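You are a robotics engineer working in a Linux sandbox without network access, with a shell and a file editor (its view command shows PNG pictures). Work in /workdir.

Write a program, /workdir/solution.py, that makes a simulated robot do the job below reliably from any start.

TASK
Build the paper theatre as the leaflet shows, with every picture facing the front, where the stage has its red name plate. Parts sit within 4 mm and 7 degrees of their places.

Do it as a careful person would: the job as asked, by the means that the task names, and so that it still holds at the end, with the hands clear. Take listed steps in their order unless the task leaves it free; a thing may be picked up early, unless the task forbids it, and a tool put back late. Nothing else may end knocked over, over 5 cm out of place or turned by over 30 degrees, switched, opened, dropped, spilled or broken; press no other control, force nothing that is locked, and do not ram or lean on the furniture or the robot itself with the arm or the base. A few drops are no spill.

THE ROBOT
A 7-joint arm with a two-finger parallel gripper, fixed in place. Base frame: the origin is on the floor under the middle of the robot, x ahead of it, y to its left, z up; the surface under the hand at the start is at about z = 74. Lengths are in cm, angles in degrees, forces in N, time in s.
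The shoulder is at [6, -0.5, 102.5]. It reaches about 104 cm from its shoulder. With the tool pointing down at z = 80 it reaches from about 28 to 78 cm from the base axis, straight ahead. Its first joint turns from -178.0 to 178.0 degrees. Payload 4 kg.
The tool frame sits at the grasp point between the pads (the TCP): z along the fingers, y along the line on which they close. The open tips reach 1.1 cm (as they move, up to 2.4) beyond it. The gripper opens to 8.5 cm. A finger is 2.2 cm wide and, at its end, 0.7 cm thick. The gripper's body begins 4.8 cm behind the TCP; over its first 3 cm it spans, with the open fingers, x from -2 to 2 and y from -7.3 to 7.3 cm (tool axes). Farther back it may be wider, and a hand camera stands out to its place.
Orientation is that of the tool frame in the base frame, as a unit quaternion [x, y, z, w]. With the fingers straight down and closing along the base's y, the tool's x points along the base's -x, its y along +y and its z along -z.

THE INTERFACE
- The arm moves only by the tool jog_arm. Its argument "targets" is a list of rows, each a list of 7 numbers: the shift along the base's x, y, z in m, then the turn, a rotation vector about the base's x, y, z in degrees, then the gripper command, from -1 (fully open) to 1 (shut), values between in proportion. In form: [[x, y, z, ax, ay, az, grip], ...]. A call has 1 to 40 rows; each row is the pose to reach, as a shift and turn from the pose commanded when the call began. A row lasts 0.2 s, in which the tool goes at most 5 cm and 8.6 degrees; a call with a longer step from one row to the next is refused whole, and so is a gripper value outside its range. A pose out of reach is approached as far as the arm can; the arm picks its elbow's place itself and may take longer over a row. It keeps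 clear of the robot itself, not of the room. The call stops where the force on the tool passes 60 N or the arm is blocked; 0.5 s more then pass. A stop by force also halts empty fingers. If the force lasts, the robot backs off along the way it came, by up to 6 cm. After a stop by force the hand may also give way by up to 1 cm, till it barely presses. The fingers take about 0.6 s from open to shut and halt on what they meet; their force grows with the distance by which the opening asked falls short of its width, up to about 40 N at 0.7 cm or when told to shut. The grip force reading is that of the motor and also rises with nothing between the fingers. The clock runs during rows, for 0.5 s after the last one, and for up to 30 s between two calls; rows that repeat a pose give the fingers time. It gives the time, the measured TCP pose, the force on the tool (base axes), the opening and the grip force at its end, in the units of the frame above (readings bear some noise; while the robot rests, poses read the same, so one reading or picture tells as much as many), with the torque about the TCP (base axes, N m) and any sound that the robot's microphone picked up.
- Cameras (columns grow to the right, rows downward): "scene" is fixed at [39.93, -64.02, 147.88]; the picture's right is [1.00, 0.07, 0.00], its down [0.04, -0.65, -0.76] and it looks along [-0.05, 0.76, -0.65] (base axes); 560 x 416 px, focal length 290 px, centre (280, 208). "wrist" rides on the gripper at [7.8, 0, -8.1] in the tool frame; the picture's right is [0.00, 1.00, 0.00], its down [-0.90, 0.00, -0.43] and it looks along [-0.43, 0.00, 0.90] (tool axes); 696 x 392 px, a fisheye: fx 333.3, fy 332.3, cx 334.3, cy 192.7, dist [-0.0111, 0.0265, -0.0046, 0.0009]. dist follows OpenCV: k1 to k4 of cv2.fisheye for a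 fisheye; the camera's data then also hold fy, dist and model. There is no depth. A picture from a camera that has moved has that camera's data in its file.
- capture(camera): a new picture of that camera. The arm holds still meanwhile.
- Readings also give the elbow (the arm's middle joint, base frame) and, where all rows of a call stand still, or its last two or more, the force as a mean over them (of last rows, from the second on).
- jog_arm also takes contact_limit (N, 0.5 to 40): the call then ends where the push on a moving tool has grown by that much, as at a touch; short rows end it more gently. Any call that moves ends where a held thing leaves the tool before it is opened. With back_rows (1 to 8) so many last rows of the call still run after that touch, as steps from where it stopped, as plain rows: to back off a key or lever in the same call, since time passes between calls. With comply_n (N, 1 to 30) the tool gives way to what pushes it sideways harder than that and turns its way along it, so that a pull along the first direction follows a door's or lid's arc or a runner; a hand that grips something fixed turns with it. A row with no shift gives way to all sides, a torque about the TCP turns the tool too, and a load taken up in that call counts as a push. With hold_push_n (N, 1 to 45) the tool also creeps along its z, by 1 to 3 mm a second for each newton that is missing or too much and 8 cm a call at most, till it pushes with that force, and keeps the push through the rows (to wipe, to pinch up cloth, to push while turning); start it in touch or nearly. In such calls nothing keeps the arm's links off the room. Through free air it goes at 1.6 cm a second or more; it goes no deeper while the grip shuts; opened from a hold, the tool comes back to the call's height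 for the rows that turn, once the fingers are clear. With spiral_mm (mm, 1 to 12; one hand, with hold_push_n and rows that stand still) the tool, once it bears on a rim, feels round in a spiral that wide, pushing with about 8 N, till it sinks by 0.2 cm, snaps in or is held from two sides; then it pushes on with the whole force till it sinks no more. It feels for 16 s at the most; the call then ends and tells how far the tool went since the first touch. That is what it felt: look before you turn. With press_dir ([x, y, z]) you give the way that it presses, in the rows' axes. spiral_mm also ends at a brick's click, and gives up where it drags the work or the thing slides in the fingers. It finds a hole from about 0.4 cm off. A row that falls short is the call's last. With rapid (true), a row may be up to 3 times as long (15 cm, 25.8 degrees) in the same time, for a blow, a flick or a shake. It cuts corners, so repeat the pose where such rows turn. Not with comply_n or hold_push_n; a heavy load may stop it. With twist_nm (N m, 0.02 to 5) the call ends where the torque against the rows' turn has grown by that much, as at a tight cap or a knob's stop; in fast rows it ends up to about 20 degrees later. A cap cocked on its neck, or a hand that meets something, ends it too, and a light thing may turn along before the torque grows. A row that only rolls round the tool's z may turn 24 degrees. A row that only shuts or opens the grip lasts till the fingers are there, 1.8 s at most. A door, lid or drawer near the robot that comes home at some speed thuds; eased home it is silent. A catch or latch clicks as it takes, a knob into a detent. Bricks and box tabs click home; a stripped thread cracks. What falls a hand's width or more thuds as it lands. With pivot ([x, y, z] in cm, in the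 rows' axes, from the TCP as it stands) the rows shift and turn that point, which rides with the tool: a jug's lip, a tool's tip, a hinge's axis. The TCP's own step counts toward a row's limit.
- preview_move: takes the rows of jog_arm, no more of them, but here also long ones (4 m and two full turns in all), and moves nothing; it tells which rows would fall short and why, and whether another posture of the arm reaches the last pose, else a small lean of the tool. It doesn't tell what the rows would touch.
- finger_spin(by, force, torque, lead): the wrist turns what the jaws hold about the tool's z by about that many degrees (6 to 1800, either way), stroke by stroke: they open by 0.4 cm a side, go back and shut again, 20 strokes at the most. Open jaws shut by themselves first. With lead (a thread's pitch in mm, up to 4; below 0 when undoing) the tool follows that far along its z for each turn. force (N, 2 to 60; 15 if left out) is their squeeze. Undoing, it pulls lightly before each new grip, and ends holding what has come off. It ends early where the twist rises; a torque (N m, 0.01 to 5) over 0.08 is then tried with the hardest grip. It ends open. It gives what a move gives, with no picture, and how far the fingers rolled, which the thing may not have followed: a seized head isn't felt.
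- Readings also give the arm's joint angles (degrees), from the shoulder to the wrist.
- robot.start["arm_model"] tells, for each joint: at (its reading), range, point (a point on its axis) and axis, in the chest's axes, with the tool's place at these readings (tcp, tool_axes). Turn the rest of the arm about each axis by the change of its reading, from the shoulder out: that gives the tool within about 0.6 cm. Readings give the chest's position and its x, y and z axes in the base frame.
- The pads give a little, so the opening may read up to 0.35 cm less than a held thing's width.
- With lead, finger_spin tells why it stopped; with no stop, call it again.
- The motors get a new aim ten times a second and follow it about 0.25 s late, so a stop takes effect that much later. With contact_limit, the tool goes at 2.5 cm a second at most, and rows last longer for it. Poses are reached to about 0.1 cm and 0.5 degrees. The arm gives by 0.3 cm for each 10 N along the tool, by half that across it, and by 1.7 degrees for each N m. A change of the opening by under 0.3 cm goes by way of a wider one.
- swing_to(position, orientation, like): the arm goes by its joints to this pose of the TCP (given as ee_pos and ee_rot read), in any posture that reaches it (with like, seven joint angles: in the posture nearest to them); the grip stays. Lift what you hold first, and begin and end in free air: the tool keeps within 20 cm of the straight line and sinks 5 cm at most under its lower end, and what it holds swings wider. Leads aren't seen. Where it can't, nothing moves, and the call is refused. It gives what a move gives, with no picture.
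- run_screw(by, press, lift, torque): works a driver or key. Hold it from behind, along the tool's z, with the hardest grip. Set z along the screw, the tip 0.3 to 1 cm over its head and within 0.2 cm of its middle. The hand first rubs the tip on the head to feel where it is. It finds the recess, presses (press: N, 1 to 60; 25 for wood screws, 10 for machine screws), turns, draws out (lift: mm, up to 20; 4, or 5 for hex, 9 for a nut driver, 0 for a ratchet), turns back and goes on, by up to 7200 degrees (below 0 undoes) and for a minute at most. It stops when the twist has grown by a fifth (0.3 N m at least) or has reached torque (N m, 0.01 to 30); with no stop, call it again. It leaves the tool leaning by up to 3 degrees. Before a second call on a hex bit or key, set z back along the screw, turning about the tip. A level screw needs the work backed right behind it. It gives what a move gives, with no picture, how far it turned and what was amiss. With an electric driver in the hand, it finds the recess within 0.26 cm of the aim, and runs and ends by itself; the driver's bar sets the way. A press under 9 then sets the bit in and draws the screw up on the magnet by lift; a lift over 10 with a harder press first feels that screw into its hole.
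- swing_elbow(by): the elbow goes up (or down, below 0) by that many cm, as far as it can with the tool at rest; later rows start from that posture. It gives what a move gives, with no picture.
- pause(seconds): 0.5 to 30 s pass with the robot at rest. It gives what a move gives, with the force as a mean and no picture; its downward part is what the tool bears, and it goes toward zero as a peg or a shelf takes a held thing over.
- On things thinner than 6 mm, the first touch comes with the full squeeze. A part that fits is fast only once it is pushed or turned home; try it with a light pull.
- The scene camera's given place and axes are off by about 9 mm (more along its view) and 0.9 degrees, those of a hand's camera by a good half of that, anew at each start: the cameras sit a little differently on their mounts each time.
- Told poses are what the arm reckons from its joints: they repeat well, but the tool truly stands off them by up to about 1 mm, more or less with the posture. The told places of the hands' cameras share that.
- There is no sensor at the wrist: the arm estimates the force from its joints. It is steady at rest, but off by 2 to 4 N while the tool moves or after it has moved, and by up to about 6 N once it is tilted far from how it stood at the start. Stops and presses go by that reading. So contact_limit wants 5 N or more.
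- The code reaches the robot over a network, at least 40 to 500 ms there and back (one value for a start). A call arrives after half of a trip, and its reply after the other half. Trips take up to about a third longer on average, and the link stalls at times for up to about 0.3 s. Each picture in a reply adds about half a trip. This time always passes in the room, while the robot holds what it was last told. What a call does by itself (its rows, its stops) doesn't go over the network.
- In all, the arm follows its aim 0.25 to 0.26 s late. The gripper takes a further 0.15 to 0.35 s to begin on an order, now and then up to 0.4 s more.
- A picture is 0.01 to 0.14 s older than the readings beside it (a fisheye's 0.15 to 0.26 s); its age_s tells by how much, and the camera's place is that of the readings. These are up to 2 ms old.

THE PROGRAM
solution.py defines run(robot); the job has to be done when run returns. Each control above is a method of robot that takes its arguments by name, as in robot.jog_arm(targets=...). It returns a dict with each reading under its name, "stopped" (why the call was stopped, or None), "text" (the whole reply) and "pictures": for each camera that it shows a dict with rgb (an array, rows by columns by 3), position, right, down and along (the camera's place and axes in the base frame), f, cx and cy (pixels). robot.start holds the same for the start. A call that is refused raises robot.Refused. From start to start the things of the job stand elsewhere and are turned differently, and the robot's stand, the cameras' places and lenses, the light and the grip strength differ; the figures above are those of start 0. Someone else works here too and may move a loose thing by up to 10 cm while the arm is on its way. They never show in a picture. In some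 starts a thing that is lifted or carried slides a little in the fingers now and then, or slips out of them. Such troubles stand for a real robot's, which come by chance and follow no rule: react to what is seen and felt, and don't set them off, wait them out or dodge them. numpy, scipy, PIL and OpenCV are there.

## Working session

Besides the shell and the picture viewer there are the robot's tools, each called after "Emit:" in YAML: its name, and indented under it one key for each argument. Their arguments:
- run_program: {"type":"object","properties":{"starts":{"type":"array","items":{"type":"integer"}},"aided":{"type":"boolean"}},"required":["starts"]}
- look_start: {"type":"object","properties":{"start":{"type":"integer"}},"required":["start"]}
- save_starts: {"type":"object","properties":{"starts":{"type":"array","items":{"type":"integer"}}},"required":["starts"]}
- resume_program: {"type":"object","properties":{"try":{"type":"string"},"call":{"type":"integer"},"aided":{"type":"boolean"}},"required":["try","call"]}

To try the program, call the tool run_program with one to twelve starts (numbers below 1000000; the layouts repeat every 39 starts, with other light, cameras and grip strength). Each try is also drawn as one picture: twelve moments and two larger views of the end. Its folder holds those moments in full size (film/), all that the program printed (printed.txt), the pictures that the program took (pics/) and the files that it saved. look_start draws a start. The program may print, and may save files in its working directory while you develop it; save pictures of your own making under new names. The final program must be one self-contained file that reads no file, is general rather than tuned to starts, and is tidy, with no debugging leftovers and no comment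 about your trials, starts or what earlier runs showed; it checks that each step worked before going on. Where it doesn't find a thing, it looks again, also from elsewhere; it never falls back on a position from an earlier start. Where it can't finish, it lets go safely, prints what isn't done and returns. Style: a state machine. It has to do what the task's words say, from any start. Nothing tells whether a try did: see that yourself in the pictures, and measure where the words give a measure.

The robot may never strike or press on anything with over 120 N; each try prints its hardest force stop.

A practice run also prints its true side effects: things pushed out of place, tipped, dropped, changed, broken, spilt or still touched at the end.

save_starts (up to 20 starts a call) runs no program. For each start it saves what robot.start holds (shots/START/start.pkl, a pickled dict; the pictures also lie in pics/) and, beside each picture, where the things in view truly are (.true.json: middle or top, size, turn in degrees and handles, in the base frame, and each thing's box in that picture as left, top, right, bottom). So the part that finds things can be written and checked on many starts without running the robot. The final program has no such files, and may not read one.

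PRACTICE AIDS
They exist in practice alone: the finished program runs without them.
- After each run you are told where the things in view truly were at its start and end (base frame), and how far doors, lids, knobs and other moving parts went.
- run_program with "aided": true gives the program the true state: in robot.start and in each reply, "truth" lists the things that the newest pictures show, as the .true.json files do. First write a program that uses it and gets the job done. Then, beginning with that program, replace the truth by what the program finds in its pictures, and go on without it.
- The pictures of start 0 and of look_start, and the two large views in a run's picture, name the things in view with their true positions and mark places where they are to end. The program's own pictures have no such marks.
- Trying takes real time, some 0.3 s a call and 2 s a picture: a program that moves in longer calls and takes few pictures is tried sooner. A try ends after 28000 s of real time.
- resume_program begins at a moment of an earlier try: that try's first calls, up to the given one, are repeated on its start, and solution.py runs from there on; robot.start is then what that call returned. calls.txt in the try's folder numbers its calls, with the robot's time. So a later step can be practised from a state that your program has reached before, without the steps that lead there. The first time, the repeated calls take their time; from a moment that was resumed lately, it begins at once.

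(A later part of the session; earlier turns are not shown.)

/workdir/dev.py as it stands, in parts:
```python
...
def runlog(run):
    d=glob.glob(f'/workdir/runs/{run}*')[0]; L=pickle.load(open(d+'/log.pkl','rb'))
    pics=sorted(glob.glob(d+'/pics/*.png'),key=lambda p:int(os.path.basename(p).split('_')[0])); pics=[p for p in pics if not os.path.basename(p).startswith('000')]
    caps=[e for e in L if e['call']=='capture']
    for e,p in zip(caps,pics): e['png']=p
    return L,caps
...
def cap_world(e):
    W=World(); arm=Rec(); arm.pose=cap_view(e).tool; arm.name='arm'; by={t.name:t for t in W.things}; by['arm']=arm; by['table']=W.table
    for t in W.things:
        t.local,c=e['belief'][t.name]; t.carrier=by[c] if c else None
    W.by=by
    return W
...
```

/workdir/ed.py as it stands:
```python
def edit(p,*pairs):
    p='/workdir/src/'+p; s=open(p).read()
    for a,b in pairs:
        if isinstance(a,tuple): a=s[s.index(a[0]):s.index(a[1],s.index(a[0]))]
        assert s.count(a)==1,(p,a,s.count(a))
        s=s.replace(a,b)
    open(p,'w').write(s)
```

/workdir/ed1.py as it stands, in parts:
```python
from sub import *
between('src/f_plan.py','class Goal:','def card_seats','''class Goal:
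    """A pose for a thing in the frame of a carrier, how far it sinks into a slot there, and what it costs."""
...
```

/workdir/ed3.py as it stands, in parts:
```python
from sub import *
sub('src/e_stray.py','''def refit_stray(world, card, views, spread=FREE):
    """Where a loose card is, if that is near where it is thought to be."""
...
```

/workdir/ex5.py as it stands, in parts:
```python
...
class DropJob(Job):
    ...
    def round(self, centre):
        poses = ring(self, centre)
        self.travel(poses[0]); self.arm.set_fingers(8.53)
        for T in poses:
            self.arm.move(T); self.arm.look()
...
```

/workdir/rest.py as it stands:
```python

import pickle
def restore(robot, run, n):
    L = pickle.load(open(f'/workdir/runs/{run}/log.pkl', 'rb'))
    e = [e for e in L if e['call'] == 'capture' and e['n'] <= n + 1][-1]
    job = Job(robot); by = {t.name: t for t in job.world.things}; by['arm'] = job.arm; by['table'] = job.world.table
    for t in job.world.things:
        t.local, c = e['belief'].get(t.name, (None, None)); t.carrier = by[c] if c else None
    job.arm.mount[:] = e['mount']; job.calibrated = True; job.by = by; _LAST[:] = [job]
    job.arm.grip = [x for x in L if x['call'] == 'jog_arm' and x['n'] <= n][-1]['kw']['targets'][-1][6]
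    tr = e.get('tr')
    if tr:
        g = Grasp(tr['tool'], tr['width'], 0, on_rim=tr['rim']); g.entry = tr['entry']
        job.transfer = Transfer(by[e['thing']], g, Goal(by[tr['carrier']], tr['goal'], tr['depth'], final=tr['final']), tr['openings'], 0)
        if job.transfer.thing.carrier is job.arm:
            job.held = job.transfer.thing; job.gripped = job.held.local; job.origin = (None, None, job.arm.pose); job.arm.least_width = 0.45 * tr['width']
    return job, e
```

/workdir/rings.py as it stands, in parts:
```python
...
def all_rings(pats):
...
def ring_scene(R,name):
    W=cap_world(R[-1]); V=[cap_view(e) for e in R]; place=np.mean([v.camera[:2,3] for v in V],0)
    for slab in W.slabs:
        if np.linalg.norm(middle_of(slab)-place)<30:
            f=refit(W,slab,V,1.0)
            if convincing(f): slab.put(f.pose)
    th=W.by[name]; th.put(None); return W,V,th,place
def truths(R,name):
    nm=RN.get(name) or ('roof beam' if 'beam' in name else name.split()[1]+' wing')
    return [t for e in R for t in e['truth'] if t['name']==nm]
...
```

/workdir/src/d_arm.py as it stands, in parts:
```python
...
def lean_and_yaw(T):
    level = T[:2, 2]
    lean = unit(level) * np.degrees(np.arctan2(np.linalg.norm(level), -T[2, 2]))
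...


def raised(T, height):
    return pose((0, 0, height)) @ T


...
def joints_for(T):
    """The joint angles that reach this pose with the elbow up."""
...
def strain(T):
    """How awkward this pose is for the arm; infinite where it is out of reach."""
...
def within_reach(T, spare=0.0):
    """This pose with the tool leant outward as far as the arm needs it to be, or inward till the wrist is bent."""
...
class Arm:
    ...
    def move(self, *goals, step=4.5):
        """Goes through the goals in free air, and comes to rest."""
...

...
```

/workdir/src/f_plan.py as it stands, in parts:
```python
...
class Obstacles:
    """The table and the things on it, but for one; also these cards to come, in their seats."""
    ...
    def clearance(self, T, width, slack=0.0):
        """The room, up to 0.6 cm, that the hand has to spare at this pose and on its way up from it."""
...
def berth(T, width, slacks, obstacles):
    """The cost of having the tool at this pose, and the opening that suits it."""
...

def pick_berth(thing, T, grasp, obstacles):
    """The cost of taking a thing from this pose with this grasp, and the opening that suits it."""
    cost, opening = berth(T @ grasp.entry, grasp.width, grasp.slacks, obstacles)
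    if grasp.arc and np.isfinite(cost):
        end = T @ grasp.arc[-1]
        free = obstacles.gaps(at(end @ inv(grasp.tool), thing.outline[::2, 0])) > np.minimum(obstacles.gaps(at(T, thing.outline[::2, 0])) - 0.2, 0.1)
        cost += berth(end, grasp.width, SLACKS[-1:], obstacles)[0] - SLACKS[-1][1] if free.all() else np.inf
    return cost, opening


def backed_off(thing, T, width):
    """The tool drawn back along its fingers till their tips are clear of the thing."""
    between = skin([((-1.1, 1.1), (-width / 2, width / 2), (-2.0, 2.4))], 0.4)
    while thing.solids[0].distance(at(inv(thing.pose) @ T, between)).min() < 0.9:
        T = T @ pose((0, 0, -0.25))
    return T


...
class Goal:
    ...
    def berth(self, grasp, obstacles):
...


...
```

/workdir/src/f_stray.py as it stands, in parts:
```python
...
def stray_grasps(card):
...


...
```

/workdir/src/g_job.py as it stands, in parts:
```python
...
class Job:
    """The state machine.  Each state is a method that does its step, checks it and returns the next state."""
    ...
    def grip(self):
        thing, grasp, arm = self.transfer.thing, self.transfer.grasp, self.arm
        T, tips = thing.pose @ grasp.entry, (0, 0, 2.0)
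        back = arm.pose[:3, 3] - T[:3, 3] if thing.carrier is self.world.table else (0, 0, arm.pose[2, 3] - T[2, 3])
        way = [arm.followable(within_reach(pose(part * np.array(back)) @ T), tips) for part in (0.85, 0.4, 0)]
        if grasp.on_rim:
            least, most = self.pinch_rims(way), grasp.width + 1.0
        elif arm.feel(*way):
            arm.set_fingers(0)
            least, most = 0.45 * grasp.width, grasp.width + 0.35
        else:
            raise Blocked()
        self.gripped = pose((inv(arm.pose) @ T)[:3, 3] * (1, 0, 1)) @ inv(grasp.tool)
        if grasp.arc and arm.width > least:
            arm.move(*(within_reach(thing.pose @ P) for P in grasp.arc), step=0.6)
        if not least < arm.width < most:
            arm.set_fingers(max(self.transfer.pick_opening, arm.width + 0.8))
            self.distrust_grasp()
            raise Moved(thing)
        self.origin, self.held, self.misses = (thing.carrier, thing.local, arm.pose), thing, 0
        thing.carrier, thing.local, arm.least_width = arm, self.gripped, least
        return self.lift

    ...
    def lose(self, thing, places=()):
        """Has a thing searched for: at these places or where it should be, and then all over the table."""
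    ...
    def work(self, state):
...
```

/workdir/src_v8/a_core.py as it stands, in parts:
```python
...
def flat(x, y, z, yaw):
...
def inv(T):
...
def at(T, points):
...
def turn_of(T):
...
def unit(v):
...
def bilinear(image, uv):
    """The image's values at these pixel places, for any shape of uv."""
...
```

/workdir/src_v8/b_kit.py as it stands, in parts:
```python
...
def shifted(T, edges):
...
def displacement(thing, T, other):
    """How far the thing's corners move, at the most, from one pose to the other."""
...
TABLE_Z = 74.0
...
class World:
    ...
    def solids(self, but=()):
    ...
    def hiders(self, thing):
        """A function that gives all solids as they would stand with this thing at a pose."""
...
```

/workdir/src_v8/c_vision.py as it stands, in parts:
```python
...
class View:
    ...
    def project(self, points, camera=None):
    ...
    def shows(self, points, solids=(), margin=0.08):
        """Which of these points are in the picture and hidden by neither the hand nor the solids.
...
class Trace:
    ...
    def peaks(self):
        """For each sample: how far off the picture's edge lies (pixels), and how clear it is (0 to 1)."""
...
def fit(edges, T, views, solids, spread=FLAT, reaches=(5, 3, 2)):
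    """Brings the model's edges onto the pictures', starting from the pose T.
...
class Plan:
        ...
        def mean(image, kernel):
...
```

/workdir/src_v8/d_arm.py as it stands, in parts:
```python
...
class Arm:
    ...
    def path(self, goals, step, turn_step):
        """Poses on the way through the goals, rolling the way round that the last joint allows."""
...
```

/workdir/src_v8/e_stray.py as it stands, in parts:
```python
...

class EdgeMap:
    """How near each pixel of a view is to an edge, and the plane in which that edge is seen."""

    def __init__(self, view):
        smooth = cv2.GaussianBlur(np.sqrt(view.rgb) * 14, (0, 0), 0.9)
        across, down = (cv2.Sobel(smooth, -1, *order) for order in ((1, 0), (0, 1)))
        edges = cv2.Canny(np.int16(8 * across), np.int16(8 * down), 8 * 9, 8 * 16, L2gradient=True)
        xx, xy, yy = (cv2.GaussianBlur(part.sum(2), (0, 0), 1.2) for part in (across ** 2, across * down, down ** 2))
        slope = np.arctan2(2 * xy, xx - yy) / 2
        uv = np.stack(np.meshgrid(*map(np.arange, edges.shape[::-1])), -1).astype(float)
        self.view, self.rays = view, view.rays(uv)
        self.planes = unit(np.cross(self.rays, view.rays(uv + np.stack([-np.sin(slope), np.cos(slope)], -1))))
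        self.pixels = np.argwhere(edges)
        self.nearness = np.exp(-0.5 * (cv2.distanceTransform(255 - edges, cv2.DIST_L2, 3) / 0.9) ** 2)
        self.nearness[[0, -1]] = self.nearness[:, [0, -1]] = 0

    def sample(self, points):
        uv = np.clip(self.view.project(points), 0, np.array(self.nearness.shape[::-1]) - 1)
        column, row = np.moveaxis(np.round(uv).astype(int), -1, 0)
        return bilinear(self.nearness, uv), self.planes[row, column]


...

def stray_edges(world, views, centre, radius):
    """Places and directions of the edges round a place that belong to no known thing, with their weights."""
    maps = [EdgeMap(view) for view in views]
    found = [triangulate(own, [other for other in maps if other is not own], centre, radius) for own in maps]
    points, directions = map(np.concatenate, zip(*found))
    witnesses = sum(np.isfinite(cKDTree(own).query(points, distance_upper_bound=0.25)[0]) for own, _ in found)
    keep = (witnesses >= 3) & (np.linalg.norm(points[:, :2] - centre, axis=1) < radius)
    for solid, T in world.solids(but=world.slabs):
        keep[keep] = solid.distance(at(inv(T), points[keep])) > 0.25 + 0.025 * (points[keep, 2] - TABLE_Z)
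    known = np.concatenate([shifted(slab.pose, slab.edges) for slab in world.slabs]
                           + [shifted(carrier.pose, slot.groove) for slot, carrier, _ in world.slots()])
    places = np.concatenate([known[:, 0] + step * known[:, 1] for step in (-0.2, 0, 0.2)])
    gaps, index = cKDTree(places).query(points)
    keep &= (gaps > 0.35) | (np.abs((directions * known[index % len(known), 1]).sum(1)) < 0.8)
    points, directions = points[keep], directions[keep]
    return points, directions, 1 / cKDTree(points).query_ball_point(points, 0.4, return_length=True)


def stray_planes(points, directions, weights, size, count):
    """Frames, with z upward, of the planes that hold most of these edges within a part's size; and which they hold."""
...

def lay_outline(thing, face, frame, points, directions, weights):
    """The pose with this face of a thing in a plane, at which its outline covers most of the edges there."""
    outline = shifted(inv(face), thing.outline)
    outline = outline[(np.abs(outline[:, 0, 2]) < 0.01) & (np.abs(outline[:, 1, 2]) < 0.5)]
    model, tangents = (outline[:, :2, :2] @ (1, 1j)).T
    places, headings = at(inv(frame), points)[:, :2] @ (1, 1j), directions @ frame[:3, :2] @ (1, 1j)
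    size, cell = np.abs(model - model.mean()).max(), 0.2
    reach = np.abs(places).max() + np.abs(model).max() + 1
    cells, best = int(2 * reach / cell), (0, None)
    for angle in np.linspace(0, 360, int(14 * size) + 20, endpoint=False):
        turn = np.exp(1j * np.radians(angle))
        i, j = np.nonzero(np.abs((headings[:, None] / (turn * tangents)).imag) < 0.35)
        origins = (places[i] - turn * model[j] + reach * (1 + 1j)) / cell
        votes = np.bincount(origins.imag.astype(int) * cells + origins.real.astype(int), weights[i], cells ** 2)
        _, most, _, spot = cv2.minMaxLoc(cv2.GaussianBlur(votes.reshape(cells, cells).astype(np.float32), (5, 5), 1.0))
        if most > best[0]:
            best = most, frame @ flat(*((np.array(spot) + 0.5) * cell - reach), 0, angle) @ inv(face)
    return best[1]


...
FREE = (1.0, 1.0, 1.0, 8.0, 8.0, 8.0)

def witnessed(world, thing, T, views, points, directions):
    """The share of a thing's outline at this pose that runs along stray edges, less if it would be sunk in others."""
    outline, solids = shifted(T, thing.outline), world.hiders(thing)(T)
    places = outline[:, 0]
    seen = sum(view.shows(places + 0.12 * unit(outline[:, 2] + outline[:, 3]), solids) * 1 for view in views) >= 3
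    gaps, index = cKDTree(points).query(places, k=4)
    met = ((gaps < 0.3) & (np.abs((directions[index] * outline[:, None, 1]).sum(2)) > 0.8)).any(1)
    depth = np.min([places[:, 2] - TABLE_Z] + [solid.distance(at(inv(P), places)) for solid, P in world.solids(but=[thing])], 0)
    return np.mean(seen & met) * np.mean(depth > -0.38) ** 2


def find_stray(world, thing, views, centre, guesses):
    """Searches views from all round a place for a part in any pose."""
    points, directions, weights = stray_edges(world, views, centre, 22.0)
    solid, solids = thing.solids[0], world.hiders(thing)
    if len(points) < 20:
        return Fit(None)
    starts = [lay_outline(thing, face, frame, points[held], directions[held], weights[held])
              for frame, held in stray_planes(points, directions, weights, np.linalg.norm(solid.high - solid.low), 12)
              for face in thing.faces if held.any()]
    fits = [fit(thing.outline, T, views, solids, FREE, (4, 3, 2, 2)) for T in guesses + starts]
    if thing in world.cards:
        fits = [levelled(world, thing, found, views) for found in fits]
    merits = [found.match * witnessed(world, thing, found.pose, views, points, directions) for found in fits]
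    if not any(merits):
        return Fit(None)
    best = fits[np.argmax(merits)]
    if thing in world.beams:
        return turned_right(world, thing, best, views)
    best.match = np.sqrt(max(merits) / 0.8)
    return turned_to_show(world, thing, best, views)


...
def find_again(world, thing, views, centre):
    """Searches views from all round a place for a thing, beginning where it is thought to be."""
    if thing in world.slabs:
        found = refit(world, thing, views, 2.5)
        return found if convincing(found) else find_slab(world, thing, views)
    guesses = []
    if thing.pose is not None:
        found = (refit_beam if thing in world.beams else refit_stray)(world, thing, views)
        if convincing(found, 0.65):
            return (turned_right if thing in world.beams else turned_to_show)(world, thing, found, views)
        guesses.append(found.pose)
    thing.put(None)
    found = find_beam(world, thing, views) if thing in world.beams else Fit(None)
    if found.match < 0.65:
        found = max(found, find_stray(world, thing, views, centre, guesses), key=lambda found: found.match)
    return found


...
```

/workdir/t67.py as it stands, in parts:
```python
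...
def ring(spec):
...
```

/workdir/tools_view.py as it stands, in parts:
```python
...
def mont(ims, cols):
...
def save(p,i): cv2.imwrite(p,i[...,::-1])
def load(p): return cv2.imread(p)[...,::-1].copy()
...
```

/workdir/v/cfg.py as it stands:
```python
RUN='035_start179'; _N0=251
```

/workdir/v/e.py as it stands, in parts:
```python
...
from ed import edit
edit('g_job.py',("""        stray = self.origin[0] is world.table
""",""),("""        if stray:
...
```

View /workdir/v/a.png

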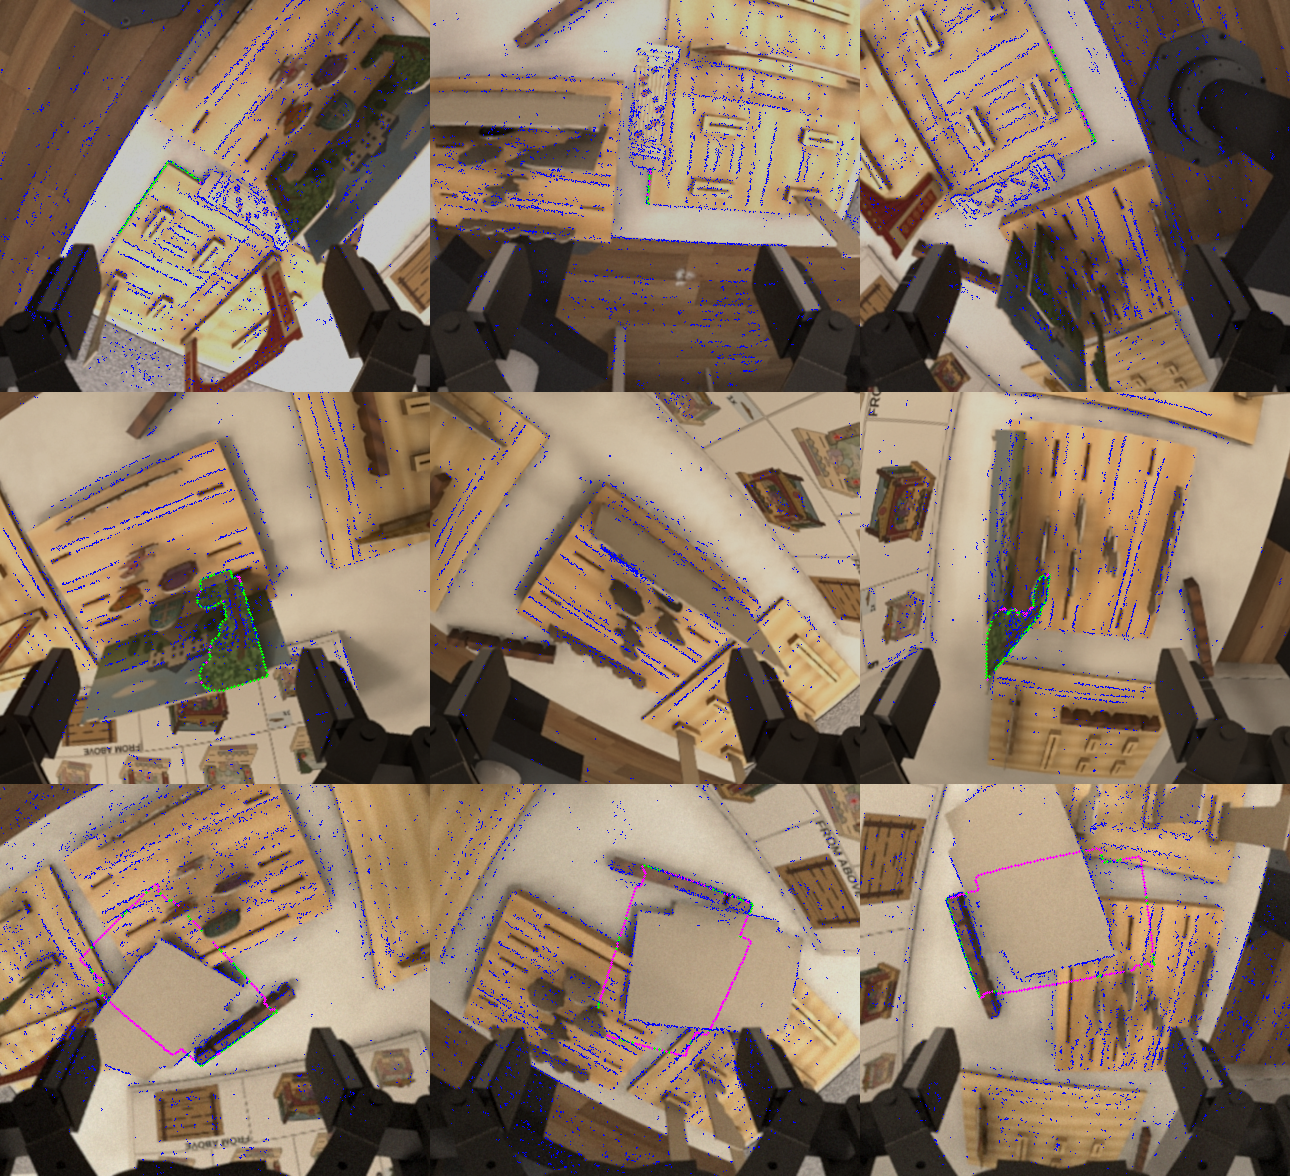

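```bash
cd /workdir && cat rings.py; sed -n 1,75p src/c_vision.py; sed -n 1,25p t26.py
```

```text
# all rings of search pictures in the logs, with the triangulated edges cached
from t20 import *
from drops import cases
def all_rings(pats):
    for pat in pats:
        for d in sorted(glob.glob('/workdir/runs/'+pat)):
            run=os.path.basename(d)
            if not os.path.exists(d+'/log.pkl'): continue
            L,C=runlog(run); S=[e for e in C if e['tag']=='search' and e.get('lost')]
            while len(S)>=6:
                R,S=S[:6],S[6:]
                if R[0]['lost'][0] in ('stage','figure board','scenery board') or R[-1]['truth'] is None: continue
                yield run,R[0]['lost'][0],R
def ring_scene(R,name):
    W=cap_world(R[-1]); V=[cap_view(e) for e in R]; place=np.mean([v.camera[:2,3] for v in V],0)
    for slab in W.slabs:
        if np.linalg.norm(middle_of(slab)-place)<30:
            f=refit(W,slab,V,1.0)
            if convincing(f): slab.put(f.pose)
    th=W.by[name]; th.put(None); return W,V,th,place
def truths(R,name):
    nm=RN.get(name) or ('roof beam' if 'beam' in name else name.split()[1]+' wing')
    return [t for e in R for t in e['truth'] if t['name']==nm]
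if __name__=='__main__':
    out={}
    for run,name,R in list(all_rings(sys.argv[2:]))[int(sys.argv[1])::2]:
        W,V,th,place=ring_scene(R,name); out[run,R[0]['n']]=stray_edges(W,V,place,22.0)
    pickle.dump(out,open('v/edges%s.pkl'%sys.argv[1],'wb')); print(len(out))


# ------------------------------------------------------------------ seeing


def told_mount():
    """The wrist camera's nominal pose in the tool frame."""
    T = pose((7.78, 0, -8.1))
    T[:3, :3] = np.array([(0, 1, 0), (-0.90269, 0, -0.4303), (-0.4303, 0, 0.90269)]).T
    return T


def told_tool_axes(picture):
    """The tool's axes as the camera's data give them, which is finer than the readings do."""
    axes = np.array([picture["right"], picture["down"], picture["along"]], float).T
    return Rotation.from_matrix(axes @ told_mount()[:3, :3].T).as_matrix()


class View:
    """A picture of the wrist camera.  `mount` is shared by all views and gets calibrated."""

    def __init__(self, picture, tool, opening, mount):
        self.lens, self.tool, self.opening, self.mount = picture, tool, opening, mount
        rgb = picture["rgb"].astype(np.float32)
        self.rgb = rgb * (200 / max(np.percentile(rgb.max(2), 85), 30))
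        pixels = self.rgb[::4, ::4].reshape(-1, 3)
        palest = pixels.min(1)
        self.white = pixels[palest >= np.percentile(palest, 92)].mean(0)
        self.hand = [(block, tool @ block.place) for block in
                     (box(*ranges) for ranges in [PALM, *finger_blocks(opening)])]

    @property
    def camera(self):
        return self.tool @ self.mount

    def project(self, points, camera=None):
        p = at(inv(self.camera if camera is None else camera), points)
        radius = np.hypot(p[..., 0], p[..., 1]) + 1e-9
        angle = np.minimum(np.arctan2(radius, p[..., 2]), 1.5)
        bent = angle * np.polyval([*np.asarray(self.lens["dist"])[::-1], 1], angle ** 2) / radius
        return np.stack([self.lens["f"] * bent * p[..., 0] + self.lens["cx"],
                         self.lens["fy"] * bent * p[..., 1] + self.lens["cy"]], -1)

    def rays(self, uv):
        """The directions, in the base frame, in which these pixels look."""
        spot = (uv - (self.lens["cx"], self.lens["cy"])) / (self.lens["f"], self.lens["fy"])
        angles = np.linspace(0, 1.5, 300)
        bent = angles * np.polyval([*np.asarray(self.lens["dist"])[::-1], 1], angles ** 2)
        angle = np.interp(np.linalg.norm(spot, axis=-1, keepdims=True), bent, angles)
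        return np.concatenate([unit(spot) * np.sin(angle), np.cos(angle)], -1) @ self.camera[:3, :3].T

    def shows(self, points, solids=(), margin=0.08):
        """Which of these points are in the picture and hidden by neither the hand nor the solids.
        With None for the solids, the hand hides nothing either."""
        uv = self.project(points)
        rows, columns = self.rgb.shape[:2]
        seen = (uv > 4).all(1) & (uv < (columns - 5, rows - 5)).all(1)
        seen &= np.hypot(uv[:, 0] - self.lens["cx"], uv[:, 1] - self.lens["cy"]) < 1.04 * self.lens["f"]
        eye = self.camera[:3, 3]
        for group, gap in ((self.hand, 0.25), (solids, margin)) if solids is not None else ():
            for solid, T in group:
                if seen.any():
                    back = inv(T)
                    seen[seen] = ~solid.blocks(at(back, eye), at(back, points[seen]), gap)
        return seen

    def colours(self, points):
        return bilinear(self.rgb, self.project(points))


class Trace:
    """The model edges that one view shows, and how strong an edge the picture has beside each."""

    STEP = 0.5

from drops import *
CS=cases(sys.argv[1]); pick=[int(a) for a in sys.argv[2:]] or range(len(CS)); ims=[]; prev={}
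try: prev=pickle.load(open('strays.pkl','rb'))
except Exception: pass
def scene(i):
    run,name,caps,t=CS[i]; W=cap_world(caps[0]); V=[cap_view(e) for e in caps]
    for j in range(i):
        if CS[j][0]==run and (run,CS[j][1]) in prev: W.by[CS[j][1]].put(prev[run,CS[j][1]])
    for s in (W.stage,*W.boards.values()):
        near=nearest(V,s.pose[:3,3],3)
        f=refit(W,s,near,0.8) if near else Fit(None)
        if convincing(f): s.put(f.pose)
    return W,V,W.by[name],np.mean([v.camera[:2,3] for v in V],0)
if __name__=='__main__':
  for i in pick:
    run,name,caps,t=CS[i]
    if not t or t['centre'][2]<70: continue
    W,V,th,centre=scene(i); t0=time.process_time(); f=find_stray(W,th,V,centre)
    if f.pose is None: print(i,name,'none'); continue
    c=at(f.pose,(th.solids[0].low+th.solids[0].high)/2); err=np.linalg.norm(c-t['centre']); tilt=np.degrees(np.arccos(f.pose[2,2]))
    print(i,name,'m%.2f n%d err %.2f tilt %.0f/%d front_z %.1f off %.0f cpu %.0f'%(f.match,f.count,err,tilt,t['tilt'],-f.pose[2,1],np.linalg.norm(centre-t['centre'][:2]),time.process_time()-t0),flush=True)
    if err<0.5: prev[run,name]=f.pose
  pickle.dump(prev,open('strays.pkl','wb'))
```

```bash
cd /workdir && export OMP_NUM_THREADS=1 OPENBLAS_NUM_THREADS=1; cat > t68.py <<'E'
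from t67 import *
ims=[]
for spec in ("037_start184:346:left column","037_start187:156:backdrop","034_start172:78:armchair"):
    W,th,V,c,truth=ring(spec)
    for view in V[0:6:2]:
        smooth = cv2.GaussianBlur(np.sqrt(view.rgb) * 14, (0, 0), 0.9)
        across, down = (cv2.Sobel(smooth, -1, *order) for order in ((1, 0), (0, 1)))
        edges = cv2.Canny(np.int16(8 * across), np.int16(8 * down), 8 * 9, 8 * 16, L2gradient=True)
        mag=np.hypot(across,down).max(2)
        hues=np.diff(2*np.log(smooth+10),axis=2); un=np.full(mag.shape,9,np.float32)
        for slab in W.slabs:
            s=slab.solids[0]; g=np.array(list(product(np.linspace(-.45,.45,12),np.linspace(-.45,.45,12),[.5])))*(s.high-s.low)+(0,0,(s.high-s.low)[2]/2)
            P=at(slab.pose,g); sh=view.shows(P,W.solids())
            if sh.sum()>10:
                H=bilinear(hues,view.project(P[sh])); t=np.median(H,0); un=np.minimum(un,np.linalg.norm(hues-t,axis=2))
        wood=cv2.dilate(un,np.ones((5,5),np.uint8))<0.15
        im=(np.clip(view.rgb,0,255)*0.8).astype(np.uint8); im[edges>0]=(0,0,255); im[(edges>0)&wood]=(255,0,255); im[(edges>0)&wood&(mag<45)]=(0,160,0)
        ims.append(im[:,130:560])
save('v/a.png',mont(ims,3))
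E
timeout 200 python3 t68.py
```

```text
(no output)
```

View /workdir/v/a.png

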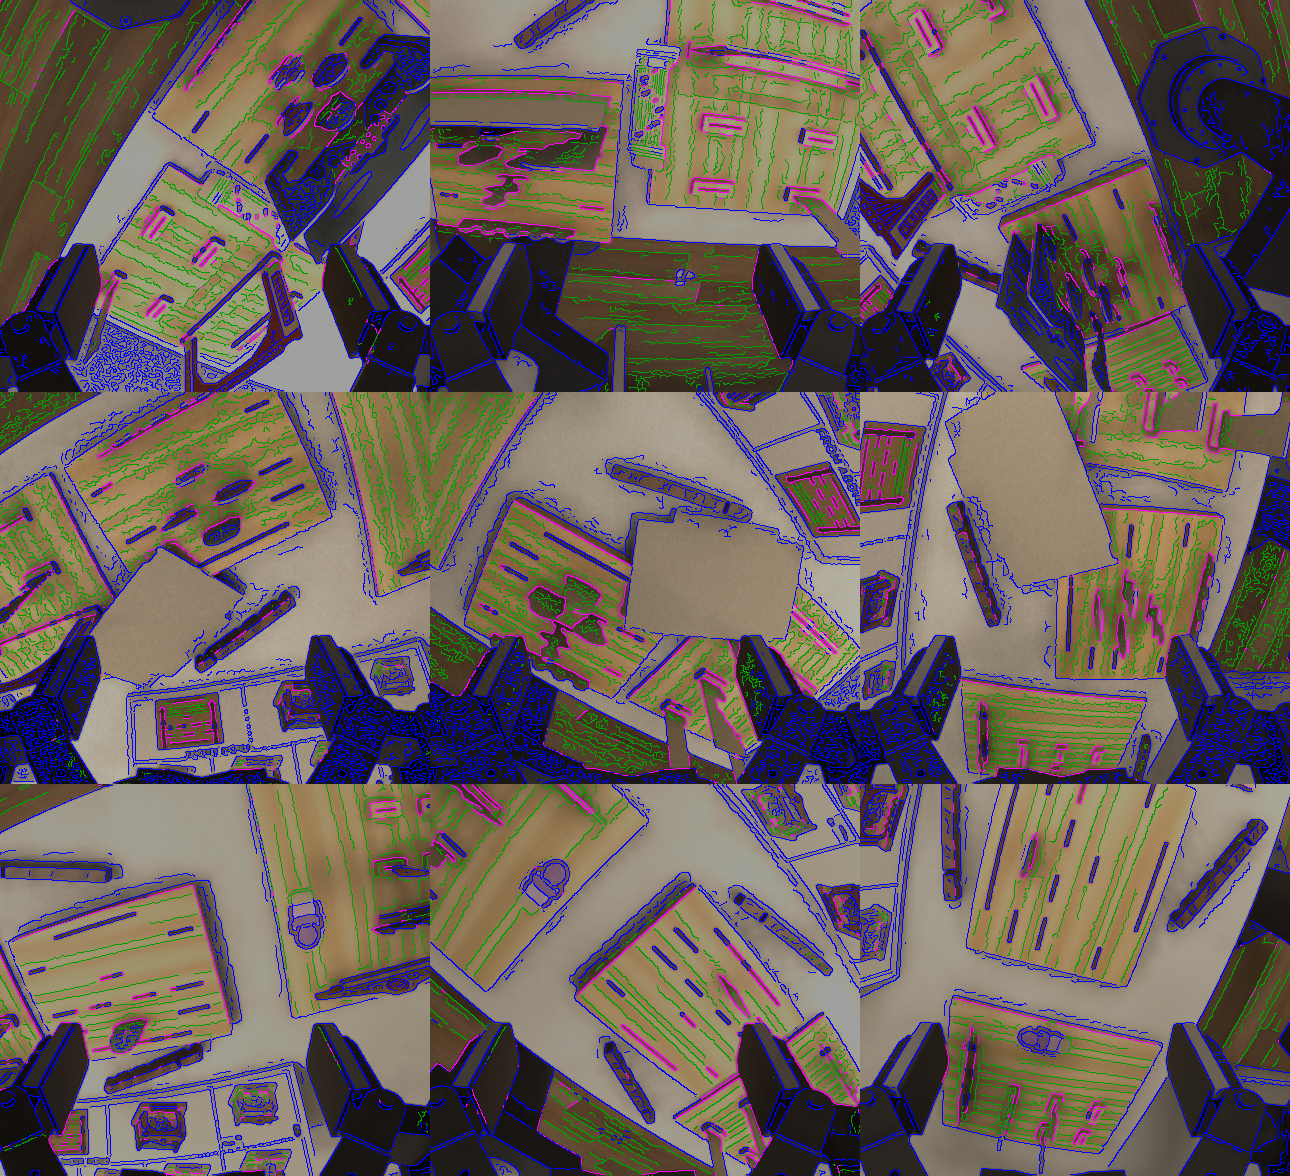

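```bash
cd /workdir && export OMP_NUM_THREADS=1 OPENBLAS_NUM_THREADS=1; cp src/e_stray.py v/e_stray_old.py; python3 - <<'E'
from ed import edit
edit('e_stray.py',
(('class EdgeMap:','        xx, xy, yy ='),'''def wooden(world, view, smooth):
    """Which pixels have nothing but the hue of the stage's or the boards' wood round them."""
    hues, unlike = np.diff(2 * np.log(smooth), axis=2), np.ones(smooth.shape[:2], np.float32)
    grid = np.array(list(product(np.linspace(-0.45, 0.45, 12), np.linspace(-0.45, 0.45, 12), [1])))
    for slab in world.slabs:
        spots = at(slab.pose, grid * (slab.solids[0].high - slab.solids[0].low))
        spots = spots[view.shows(spots, world.solids())]
        if len(spots) > 10:
            unlike = np.minimum(unlike, np.linalg.norm(hues - np.median(bilinear(hues, view.project(spots)), 0), axis=2))
    return cv2.dilate(unlike, np.ones((5, 5), np.uint8)) < 0.13


class EdgeMap:
    """How near each pixel of a view is to an edge other than wood grain, and the plane in which that edge is seen."""

    def __init__(self, world, view):
        smooth = cv2.GaussianBlur(np.sqrt(view.rgb + 12) * 14.5, (0, 0), 0.9)
        across, down = (cv2.Sobel(smooth, -1, *order) for order in ((1, 0), (0, 1)))
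        edges = cv2.Canny(np.int16(8 * across), np.int16(8 * down), 8 * 9, 8 * 16, L2gradient=True)
        edges[(np.hypot(across, down).max(2) < 32) & (wooden(world, view, smooth) | (view.rgb.max(2) < 30))] = 0
'''),
('[EdgeMap(view) for view in views]','[EdgeMap(world, view) for view in views]'),
('''    """The pose with this face of a thing in a plane, at which its outline covers most of the edges there."""''',
 '''    """The three poses with this face of a thing in a plane, at which its outline covers most of the edges there."""'''),
('    cells, best = int(2 * reach / cell), (0, None)\n','    cells, peaks, best = int(2 * reach / cell), [], []\n'),
('''        if most > best[0]:
            best = most, frame @ flat(*((np.array(spot) + 0.5) * cell - reach), 0, angle) @ inv(face)
    return best[1]
''','''        peaks.append((most, frame @ flat(*((np.array(spot) + 0.5) * cell - reach), 0, angle) @ inv(face)))
    return distinct(thing, [T for _, T in sorted(peaks, key=lambda peak: -peak[0])], 3)
'''),
('cells, peaks, best = int(2 * reach / cell), [], []','cells, peaks = int(2 * reach / cell), []'),
('''def lay_outline(''','''def distinct(thing, poses, count):
    """The first few of these poses that differ from each other."""
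    kept = []
    for T in poses:
        if len(kept) < count and all(displacement(thing, T, other) > 1.5 for other in kept):
            kept.append(T)
    return kept


def lay_outline('''),
(('def witnessed(','def find_stray('),'''def along_edges(outline, points, directions, gap):
    """Which samples of an outline have one of these edges running beside them."""
    gaps, index = cKDTree(points).query(outline[:, 0], k=4)
    return ((gaps < gap) & (np.abs((directions[index] * outline[:, None, 1]).sum(2)) > 0.8)).any(1)


def witnessed(world, thing, T, views, points, directions):
    """The share of a thing's outline at this pose that runs along stray edges, less if it would be sunk in others."""
    outline, solids = shifted(T, thing.outline), world.hiders(thing)(T)
    places = outline[:, 0]
    seen = sum(view.shows(places + 0.12 * unit(outline[:, 2] + outline[:, 3]), solids) * 1 for view in views) >= 2
    depth = np.minimum(Obstacles(world, thing).gaps(np.maximum(places, (-np.inf, -np.inf, TABLE_Z + 0.4))), places[:, 2] - TABLE_Z)
    return np.mean(seen & along_edges(outline, points, directions, 0.3)) * np.mean(depth > -0.38) ** 2


'''),
('''    starts = [lay_outline(thing, face, frame, points[held], directions[held], weights[held])
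              for frame, held in stray_planes(points, directions, weights, np.linalg.norm(solid.high - solid.low), 12)
              for face in thing.faces if held.any()]
    fits = [fit(thing.outline, T, views, solids, FREE, (4, 3, 2, 2)) for T in guesses + starts]
''','''    starts = [T for frame, held in stray_planes(points, directions, weights, np.linalg.norm(solid.high - solid.low), 16)
              for face in thing.faces if held.any()
              for T in lay_outline(thing, face, frame, points[held], directions[held], weights[held])]
    starts.sort(key=lambda T: -along_edges(shifted(T, thing.outline), points, directions, 0.45).mean())
    fits = [fit(thing.outline, T, views, solids, FREE, (4, 3, 2, 2)) for T in guesses + starts[:18]]
'''))
E
cat > t69.py <<'E'
# regression of the stray finder: first rings after drops
from rings import *
import dev,time
k=int(sys.argv[1]); tag=sys.argv[2]; pats=sys.argv[3:] or ['037_*','035_*','034_*']
def episodes():
    for pat in pats:
        for d in sorted(glob.glob('/workdir/runs/'+pat)):
            run=os.path.basename(d); seen=Counter()
            for _,name,R in all_rings([run]):
                if R[-1]['belief'][name][0] is not None: continue
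                seen[name]+=1
                if seen[name]<=2: yield run,name,R
out=[]; w0=dev.witnessed
for run,name,R in list(episodes())[k::2]:
    W,V,th,place=ring_scene(R,name); log=[]; ts=truths(R,name)
    known=[at(o.pose,o.solids[0].corners).mean(0) for o in W.parts if o.pose is not None]
    ts=[t for t in ts if min(np.linalg.norm(c-t['centre']) for c in known)>0.7]
    def spy(world,thing,T,*a):
        w=w0(world,thing,T,*a); log.append((w,T,sys._getframe(1).f_locals['found'])); return w
    dev.witnessed=spy; t0=time.process_time(); f=find_stray(W,th,V,place,[])
    err=lambda T:min([np.linalg.norm(at(T,th.solids[0].corners).mean(0)-t['centre']) for t in ts]+[99])
    rows=[(F.match,w,F.count,err(T)) for w,T,F in log]; off=min([np.linalg.norm(place-t['centre'][:2]) for t in ts]+[99])
    best=lambda ok:max([(m*w,m,w) for m,w,c,e in rows if (e<0.6)==ok]+[(0,0,0)])
    print(run[9:],R[0]['n'],name[:9],'off%.0f'%off,'true %.2f=%.2f*%.2f'%best(True),'false %.2f=%.2f*%.2f'%best(False),'%.0fs'%(time.process_time()-t0),flush=True)
E
(timeout 1500 python3 t69.py 0 a > v/k0.txt 2>&1 &); timeout 570 python3 t69.py 1 a > v/k1.txt 2>&1; cat v/k0.txt v/k1.txt | sort
```

```text
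172 79 armchair off11 true 0.47=0.66*0.72 false 0.20=0.39*0.51 11s
172 94 armchair off8 true 0.52=0.71*0.73 false 0.21=0.38*0.54 9s
173 377 second be off8 true 0.29=0.75*0.38 false 0.15=0.54*0.27 17s
174 339 crest off2 true 0.98=1.00*0.98 false 0.16=0.38*0.43 16s
174 383 crest off11 true 0.41=0.72*0.56 false 0.18=0.42*0.42 27s
175 157 backdrop off0 true 0.65=0.92*0.70 false 0.21=0.51*0.41 33s
178 135 dancer off3 true 0.53=0.77*0.69 false 0.15=0.36*0.42 13s
178 150 dancer off21 true 0.22=0.59*0.37 false 0.11=0.44*0.24 10s
178 256 backdrop off4 true 0.55=0.82*0.68 false 0.16=0.84*0.19 18s
178 381 right col off6 true 0.92=0.99*0.93 false 0.37=0.63*0.59 17s
179 225 left colu off4 true 0.65=0.90*0.73 false 0.40=0.64*0.62 20s
179 531 arch off8 true 0.43=0.74*0.59 false 0.12=0.38*0.32 32s
180 116 flower ur off2 true 0.25=0.68*0.36 false 0.08=0.42*0.19 14s
180 131 flower ur off16 true 0.24=0.70*0.35 false 0.08=0.36*0.23 10s
181 202 right tre off1 true 0.00=0.00*0.00 false 0.19=0.52*0.37 25s
181 270 right col off3 true 0.72=0.92*0.78 false 0.45=0.68*0.67 20s
181 542 second be off2 true 0.35=0.78*0.45 false 0.07=0.37*0.20 14s
181 592 crest off5 true 0.62=0.85*0.73 false 0.19=0.54*0.35 19s
182 1000 first bea off19 true 0.00=0.00*0.00 false 0.11=0.78*0.14 14s
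182 107 fountain off0 true 0.92=0.97*0.95 false 0.17=0.41*0.42 12s
182 193 armchair off2 true 0.39=0.78*0.50 false 0.20=0.55*0.36 10s
182 47 fountain off3 true 0.76=0.89*0.86 false 0.15=0.44*0.35 13s
182 490 left tree off3 true 0.54=0.85*0.63 false 0.23=0.62*0.37 19s
182 619 right col off6 true 0.87=0.98*0.88 false 0.46=0.66*0.70 19s
182 815 arch off50 true 0.00=0.00*0.00 false 0.09=0.93*0.09 31s
182 830 arch off29 true 0.00=0.00*0.00 false 0.06=0.45*0.14 21s
182 985 first bea off18 true 0.00=0.00*0.00 false 0.07=0.34*0.21 12s
183 112 footlight off5 true 0.42=0.76*0.56 false 0.22=0.51*0.44 15s
183 236 right tre off1 true 0.27=0.68*0.39 false 0.14=0.50*0.29 22s
183 251 right tre off13 true 0.26=0.61*0.42 false 0.23=0.92*0.25 28s
183 490 right col off6 true 0.59=0.78*0.76 false 0.40=0.59*0.68 27s
184 185 dancer off7 true 0.58=0.81*0.71 false 0.18=0.43*0.41 13s
184 348 left colu off7 true 0.53=0.76*0.70 false 0.27=0.50*0.54 16s
184 363 left colu off10 true 0.54=0.77*0.70 false 0.31=0.52*0.61 18s
184 67 armchair off4 true 0.52=0.78*0.66 false 0.23=0.48*0.48 11s
184 82 armchair off1 true 0.46=0.72*0.64 false 0.13=0.38*0.35 10s
185 188 left tree off3 true 0.23=0.70*0.33 false 0.10=0.35*0.28 16s
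185 203 left tree off20 true 0.00=0.00*0.00 false 0.11=0.38*0.30 16s
185 296 left colu off19 true 0.00=0.00*0.00 false 0.18=0.82*0.22 19s
185 310 left colu off19 true 0.00=0.00*0.00 false 0.09=0.27*0.34 17s
185 466 crest off12 true 0.78=0.95*0.82 false 0.15=0.44*0.34 17s
186 179 left tree off3 true 0.34=0.72*0.47 false 0.13=0.44*0.29 15s
186 480 arch off7 true 0.73=0.90*0.81 false 0.06=0.83*0.08 32s
186 543 arch off2 true 0.77=0.91*0.85 false 0.16=0.52*0.31 32s
186 678 first bea off2 true 0.49=0.87*0.56 false 0.28=0.68*0.42 13s
187 158 backdrop off9 true 0.35=0.77*0.46 false 0.06=0.27*0.22 21s
187 173 backdrop off9 true 0.34=0.74*0.46 false 0.14=0.81*0.18 22s
188 420 first bea off2 true 0.41=0.79*0.52 false 0.11=0.41*0.26 14s
188 469 second be off8 true 0.44=0.76*0.58 false 0.25=0.58*0.43 14s
188 47 fountain off6 true 0.85=0.95*0.89 false 0.12=0.31*0.38 12s
188 75 fountain off0 true 0.91=0.97*0.93 false 0.06=0.25*0.23 12s
```

```bash
cd /workdir; export OMP_NUM_THREADS=1 OPENBLAS_NUM_THREADS=1; cat > t70.py <<'E'
from t20 import *
run,n,name=sys.argv[1].split(':'); L,C=runlog(run); e=[e for e in L if e['n']>=int(n) and e['call']=='capture'][0]
W=cap_world(e); th=W.by[name]; O=Obstacles(W,th); T=th.pose
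for g in stray_grasps(th):
    if g.arc and np.isfinite(berth(T@g.entry,g.width,g.slacks,O)[0]):
        end=T@g.arc[-1]; P=at(end@inv(g.tool),th.outline[::2,0]); d=O.gaps(P)-np.minimum(O.gaps(at(T,th.outline[::2,0]))-0.2,0.1)
        print(g.tool[:3,3].round(1),g.tool[:3,2].round(1),'entry',(T@g.entry)[:3,3].round(1),'end',end[:3,3].round(1),lean_and_yaw(end)[0].round(),'strain',strain(end),'room %.2f'%O.clearance(end,0.2,0.5),'card %.2f'%d.min(),P[d.argmin()].round(1),np.round(joints_for(end)))
E
timeout 200 python3 t70.py 037_start187:247:backdrop & timeout 200 python3 t67.py "035_start181:200:right tree"; wait
```

```text
[-6.3 -0.  13.9] [-0.  0. -1.] entry [55.2  1.3 79.8] end [60.6  3.7 86.9] [24. 17.] strain 0.48505243145042914 room 0.60 card -0.66 [72.7 -5.7 75.1] [ -6.  32.   0. 108. -50.  25. -12.]
[-8.1 -0.  13.5] [-0.  0. -1.] entry [54.6  3.  79.7] end [59.8  5.4 86.7] [24. 17.] strain 0.6766438808743013 room 0.60 card -0.66 [72.7 -5.7 75.1] [ -4.  32.   0. 110. -52.  23. -12.]
[-10.5   0.    3.3] [0.9 0.  0.5] entry [61.7  9.5 77.2] end [65.5  4.6 91.4] [-12. -50.] strain 2.852622496483176 room 0.60 card -0.18 [73.5 -8.1 78.1] [ 24.  73.   0.  25.  42. 113. -12.]
[-10.5  -0.    3.3] [0.9 0.  0.5] entry [61.7  9.5 77.2] end [65.5  4.6 91.4] [-12. -50.] strain 4.703483193263399 room 0.60 card -0.18 [73.5 -8.1 78.1] [ 24.  73.   0.  25.  42. 113. 168.]
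[-1.7  0.  13.6] [ 0.7  0.  -0.7] entry [57.5 -2.8 79.3] end [64.6 -3.3 88.2] [ 29. -15.] strain 0.6327757605137291 room 0.60 card -0.61 [72.6 -3.3 75.2] [  7.  33.   0. 104.  52.  23.  26.]
[-2.6  0.  13.6] [ 0.7  0.  -0.7] entry [57.1 -2.  79.3] end [64.5 -2.5 88.7] [ 29. -15.] strain 0.5358691727083608 room 0.60 card -0.61 [72.6 -3.3 75.2] [  8.  33.   0. 104.  51.  24.  26.]
[-3.5  0.  13.6] [ 0.7  0.  -0.7] entry [56.6 -1.3 79.4] end [64.3 -1.7 89.1] [ 29. -15.] strain 0.4452114900059929 room 0.60 card -0.61 [72.6 -3.3 75.2] [  9.  32.   0. 104.  50.  25.  27.]
035_start181:200:right tree centre [ 54. -31.] 23s match 0.85 {((60.4, 5.6, 81.4), 1), ((53.6, -30.9, 81.0), 0)}
    0.58 0.75 0.78 608 [53.6, -30.9, 81.0] 0
    0.26 0.5 0.52 613 [53.7, -31.1, 81.0] 4
    0.17 0.48 0.37 656 [44.3, -42.5, 74.1] 90
    0.15 0.39 0.38 594 [53.6, -30.9, 81.3] 179
```

View /workdir/v/a.png

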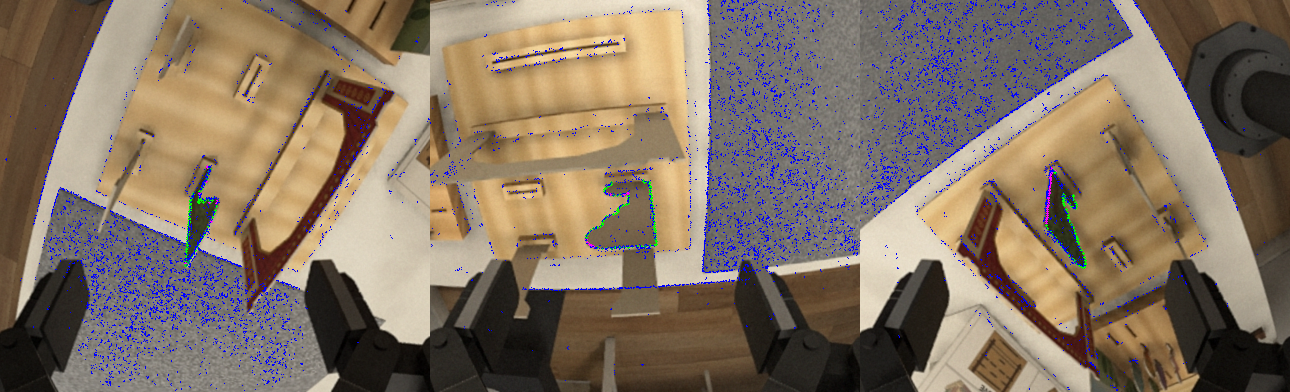

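```bash
cd /workdir && python3 - <<'E'
from ed import edit
edit('e_stray.py',
('''    points, directions = points[keep], directions[keep]
    return points''','''    points, directions = points[keep], directions[keep]
    ahead, behind = (along_edges(np.stack([points + step * directions, directions], 1), points, directions, 0.2) for step in (0.45, -0.45))
    points, directions = points[ahead | behind], directions[ahead | behind]
    return points'''),
(('def along_edges(','def witnessed('),''),
('''def stray_edges(''','''def along_edges(outline, points, directions, gap):
    """Which samples of an outline have one of these edges running beside them."""
    gaps, index = cKDTree(points).query(outline[:, 0], k=4)
    return ((gaps < gap) & (np.abs((directions[index % len(points)] * outline[:, None, 1]).sum(2)) > 0.8)).any(1)


def stray_edges('''),
('''    guesses = []
    if thing.pose is not None:''','''    guesses = [] if thing in world.beams else [thing.board.pose @ thing.rack, world.stage.pose @ thing.seat]
    if thing.pose is not None:'''))
edit('f_plan.py',
(('def pick_berth(','def backed_off('),'''def scoop_way(T, grasp):
    """The tool's poses on a scoop's arc, for a card at T.  They end with the card clear of the ground."""
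    return [raised(T @ P, lift) for P, lift in zip(grasp.arc, (0.4, 1.2))]


def pick_berth(thing, T, grasp, obstacles):
    """The cost of taking a thing from this pose with this grasp, and the opening that suits it."""
    cost, opening = berth(T @ grasp.entry, grasp.width, grasp.slacks, obstacles)
    if grasp.arc and np.isfinite(cost):
        end, outline = scoop_way(T, grasp)[-1], thing.outline[::2, 0]
        before, after = (obstacles.gaps(at(P, outline)) for P in (T, end @ inv(grasp.tool)))
        cost += berth(end, grasp.width, [(0.0, 0.0)], obstacles)[0] if (after > np.minimum(before - 0.2, 0.1)).all() else np.inf
    return cost, opening


'''))
edit('g_job.py',('arm.move(*(within_reach(thing.pose @ P) for P in grasp.arc), step=0.6)','arm.move(*map(within_reach, scoop_way(thing.pose, grasp)), step=0.6)'))
E
cat rest.py > ex11.py; cat >> ex11.py <<'E'
class OneJob(Job):
    def choose(self):
        thing = self.only
        if not self.lost and not self.failure and thing.carrier is self.world.stage: print('OK'); return self.finish
        if self.tries[f'pick up the {thing.name}'] > 6: print('FAIL picks'); return self.finish
        state = Job.choose(self); tr = self.transfer
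        if state == self.approach:
            if tr.thing is not thing: print('FAIL no plan'); return self.finish
            g = tr.grasp
            print('{%s %s c%.0f}' % ('seat' if tr.goal.final else tr.goal.carrier.name[:3], 'rim' if g.on_rim else 'scoop%.0f' % np.linalg.norm(turn_of(inv(g.tool) @ g.entry)) if g.arc else '', tr.cost), end='')
        return state
    def search(self):
        self.tries['rings'] += 1
        if self.tries['rings'] > 12: print('FAIL rings'); return self.finish
        return Job.search(self)
def run(robot):
    # the call is the last one before a search ring begins, or the drop itself
    job, e = restore(robot, RUN, _N0 + 4); job.__class__ = OneJob
    thing = job.only = job.by[e['lost'][0]]; job.held = None; job.arm.least_width = 0
    L = pickle.load(open(f'/workdir/runs/{RUN}/log.pkl', 'rb')); ring = [x for x in L if x['call'] == 'capture' and x['n'] > _N0][:6]
    job.work(job.lose(thing, [np.mean([x['lens']['position'][:2] for x in ring], 0)]))
E
./rs.sh 037_start187 154 ex11.py
```

```text
(no output)
```

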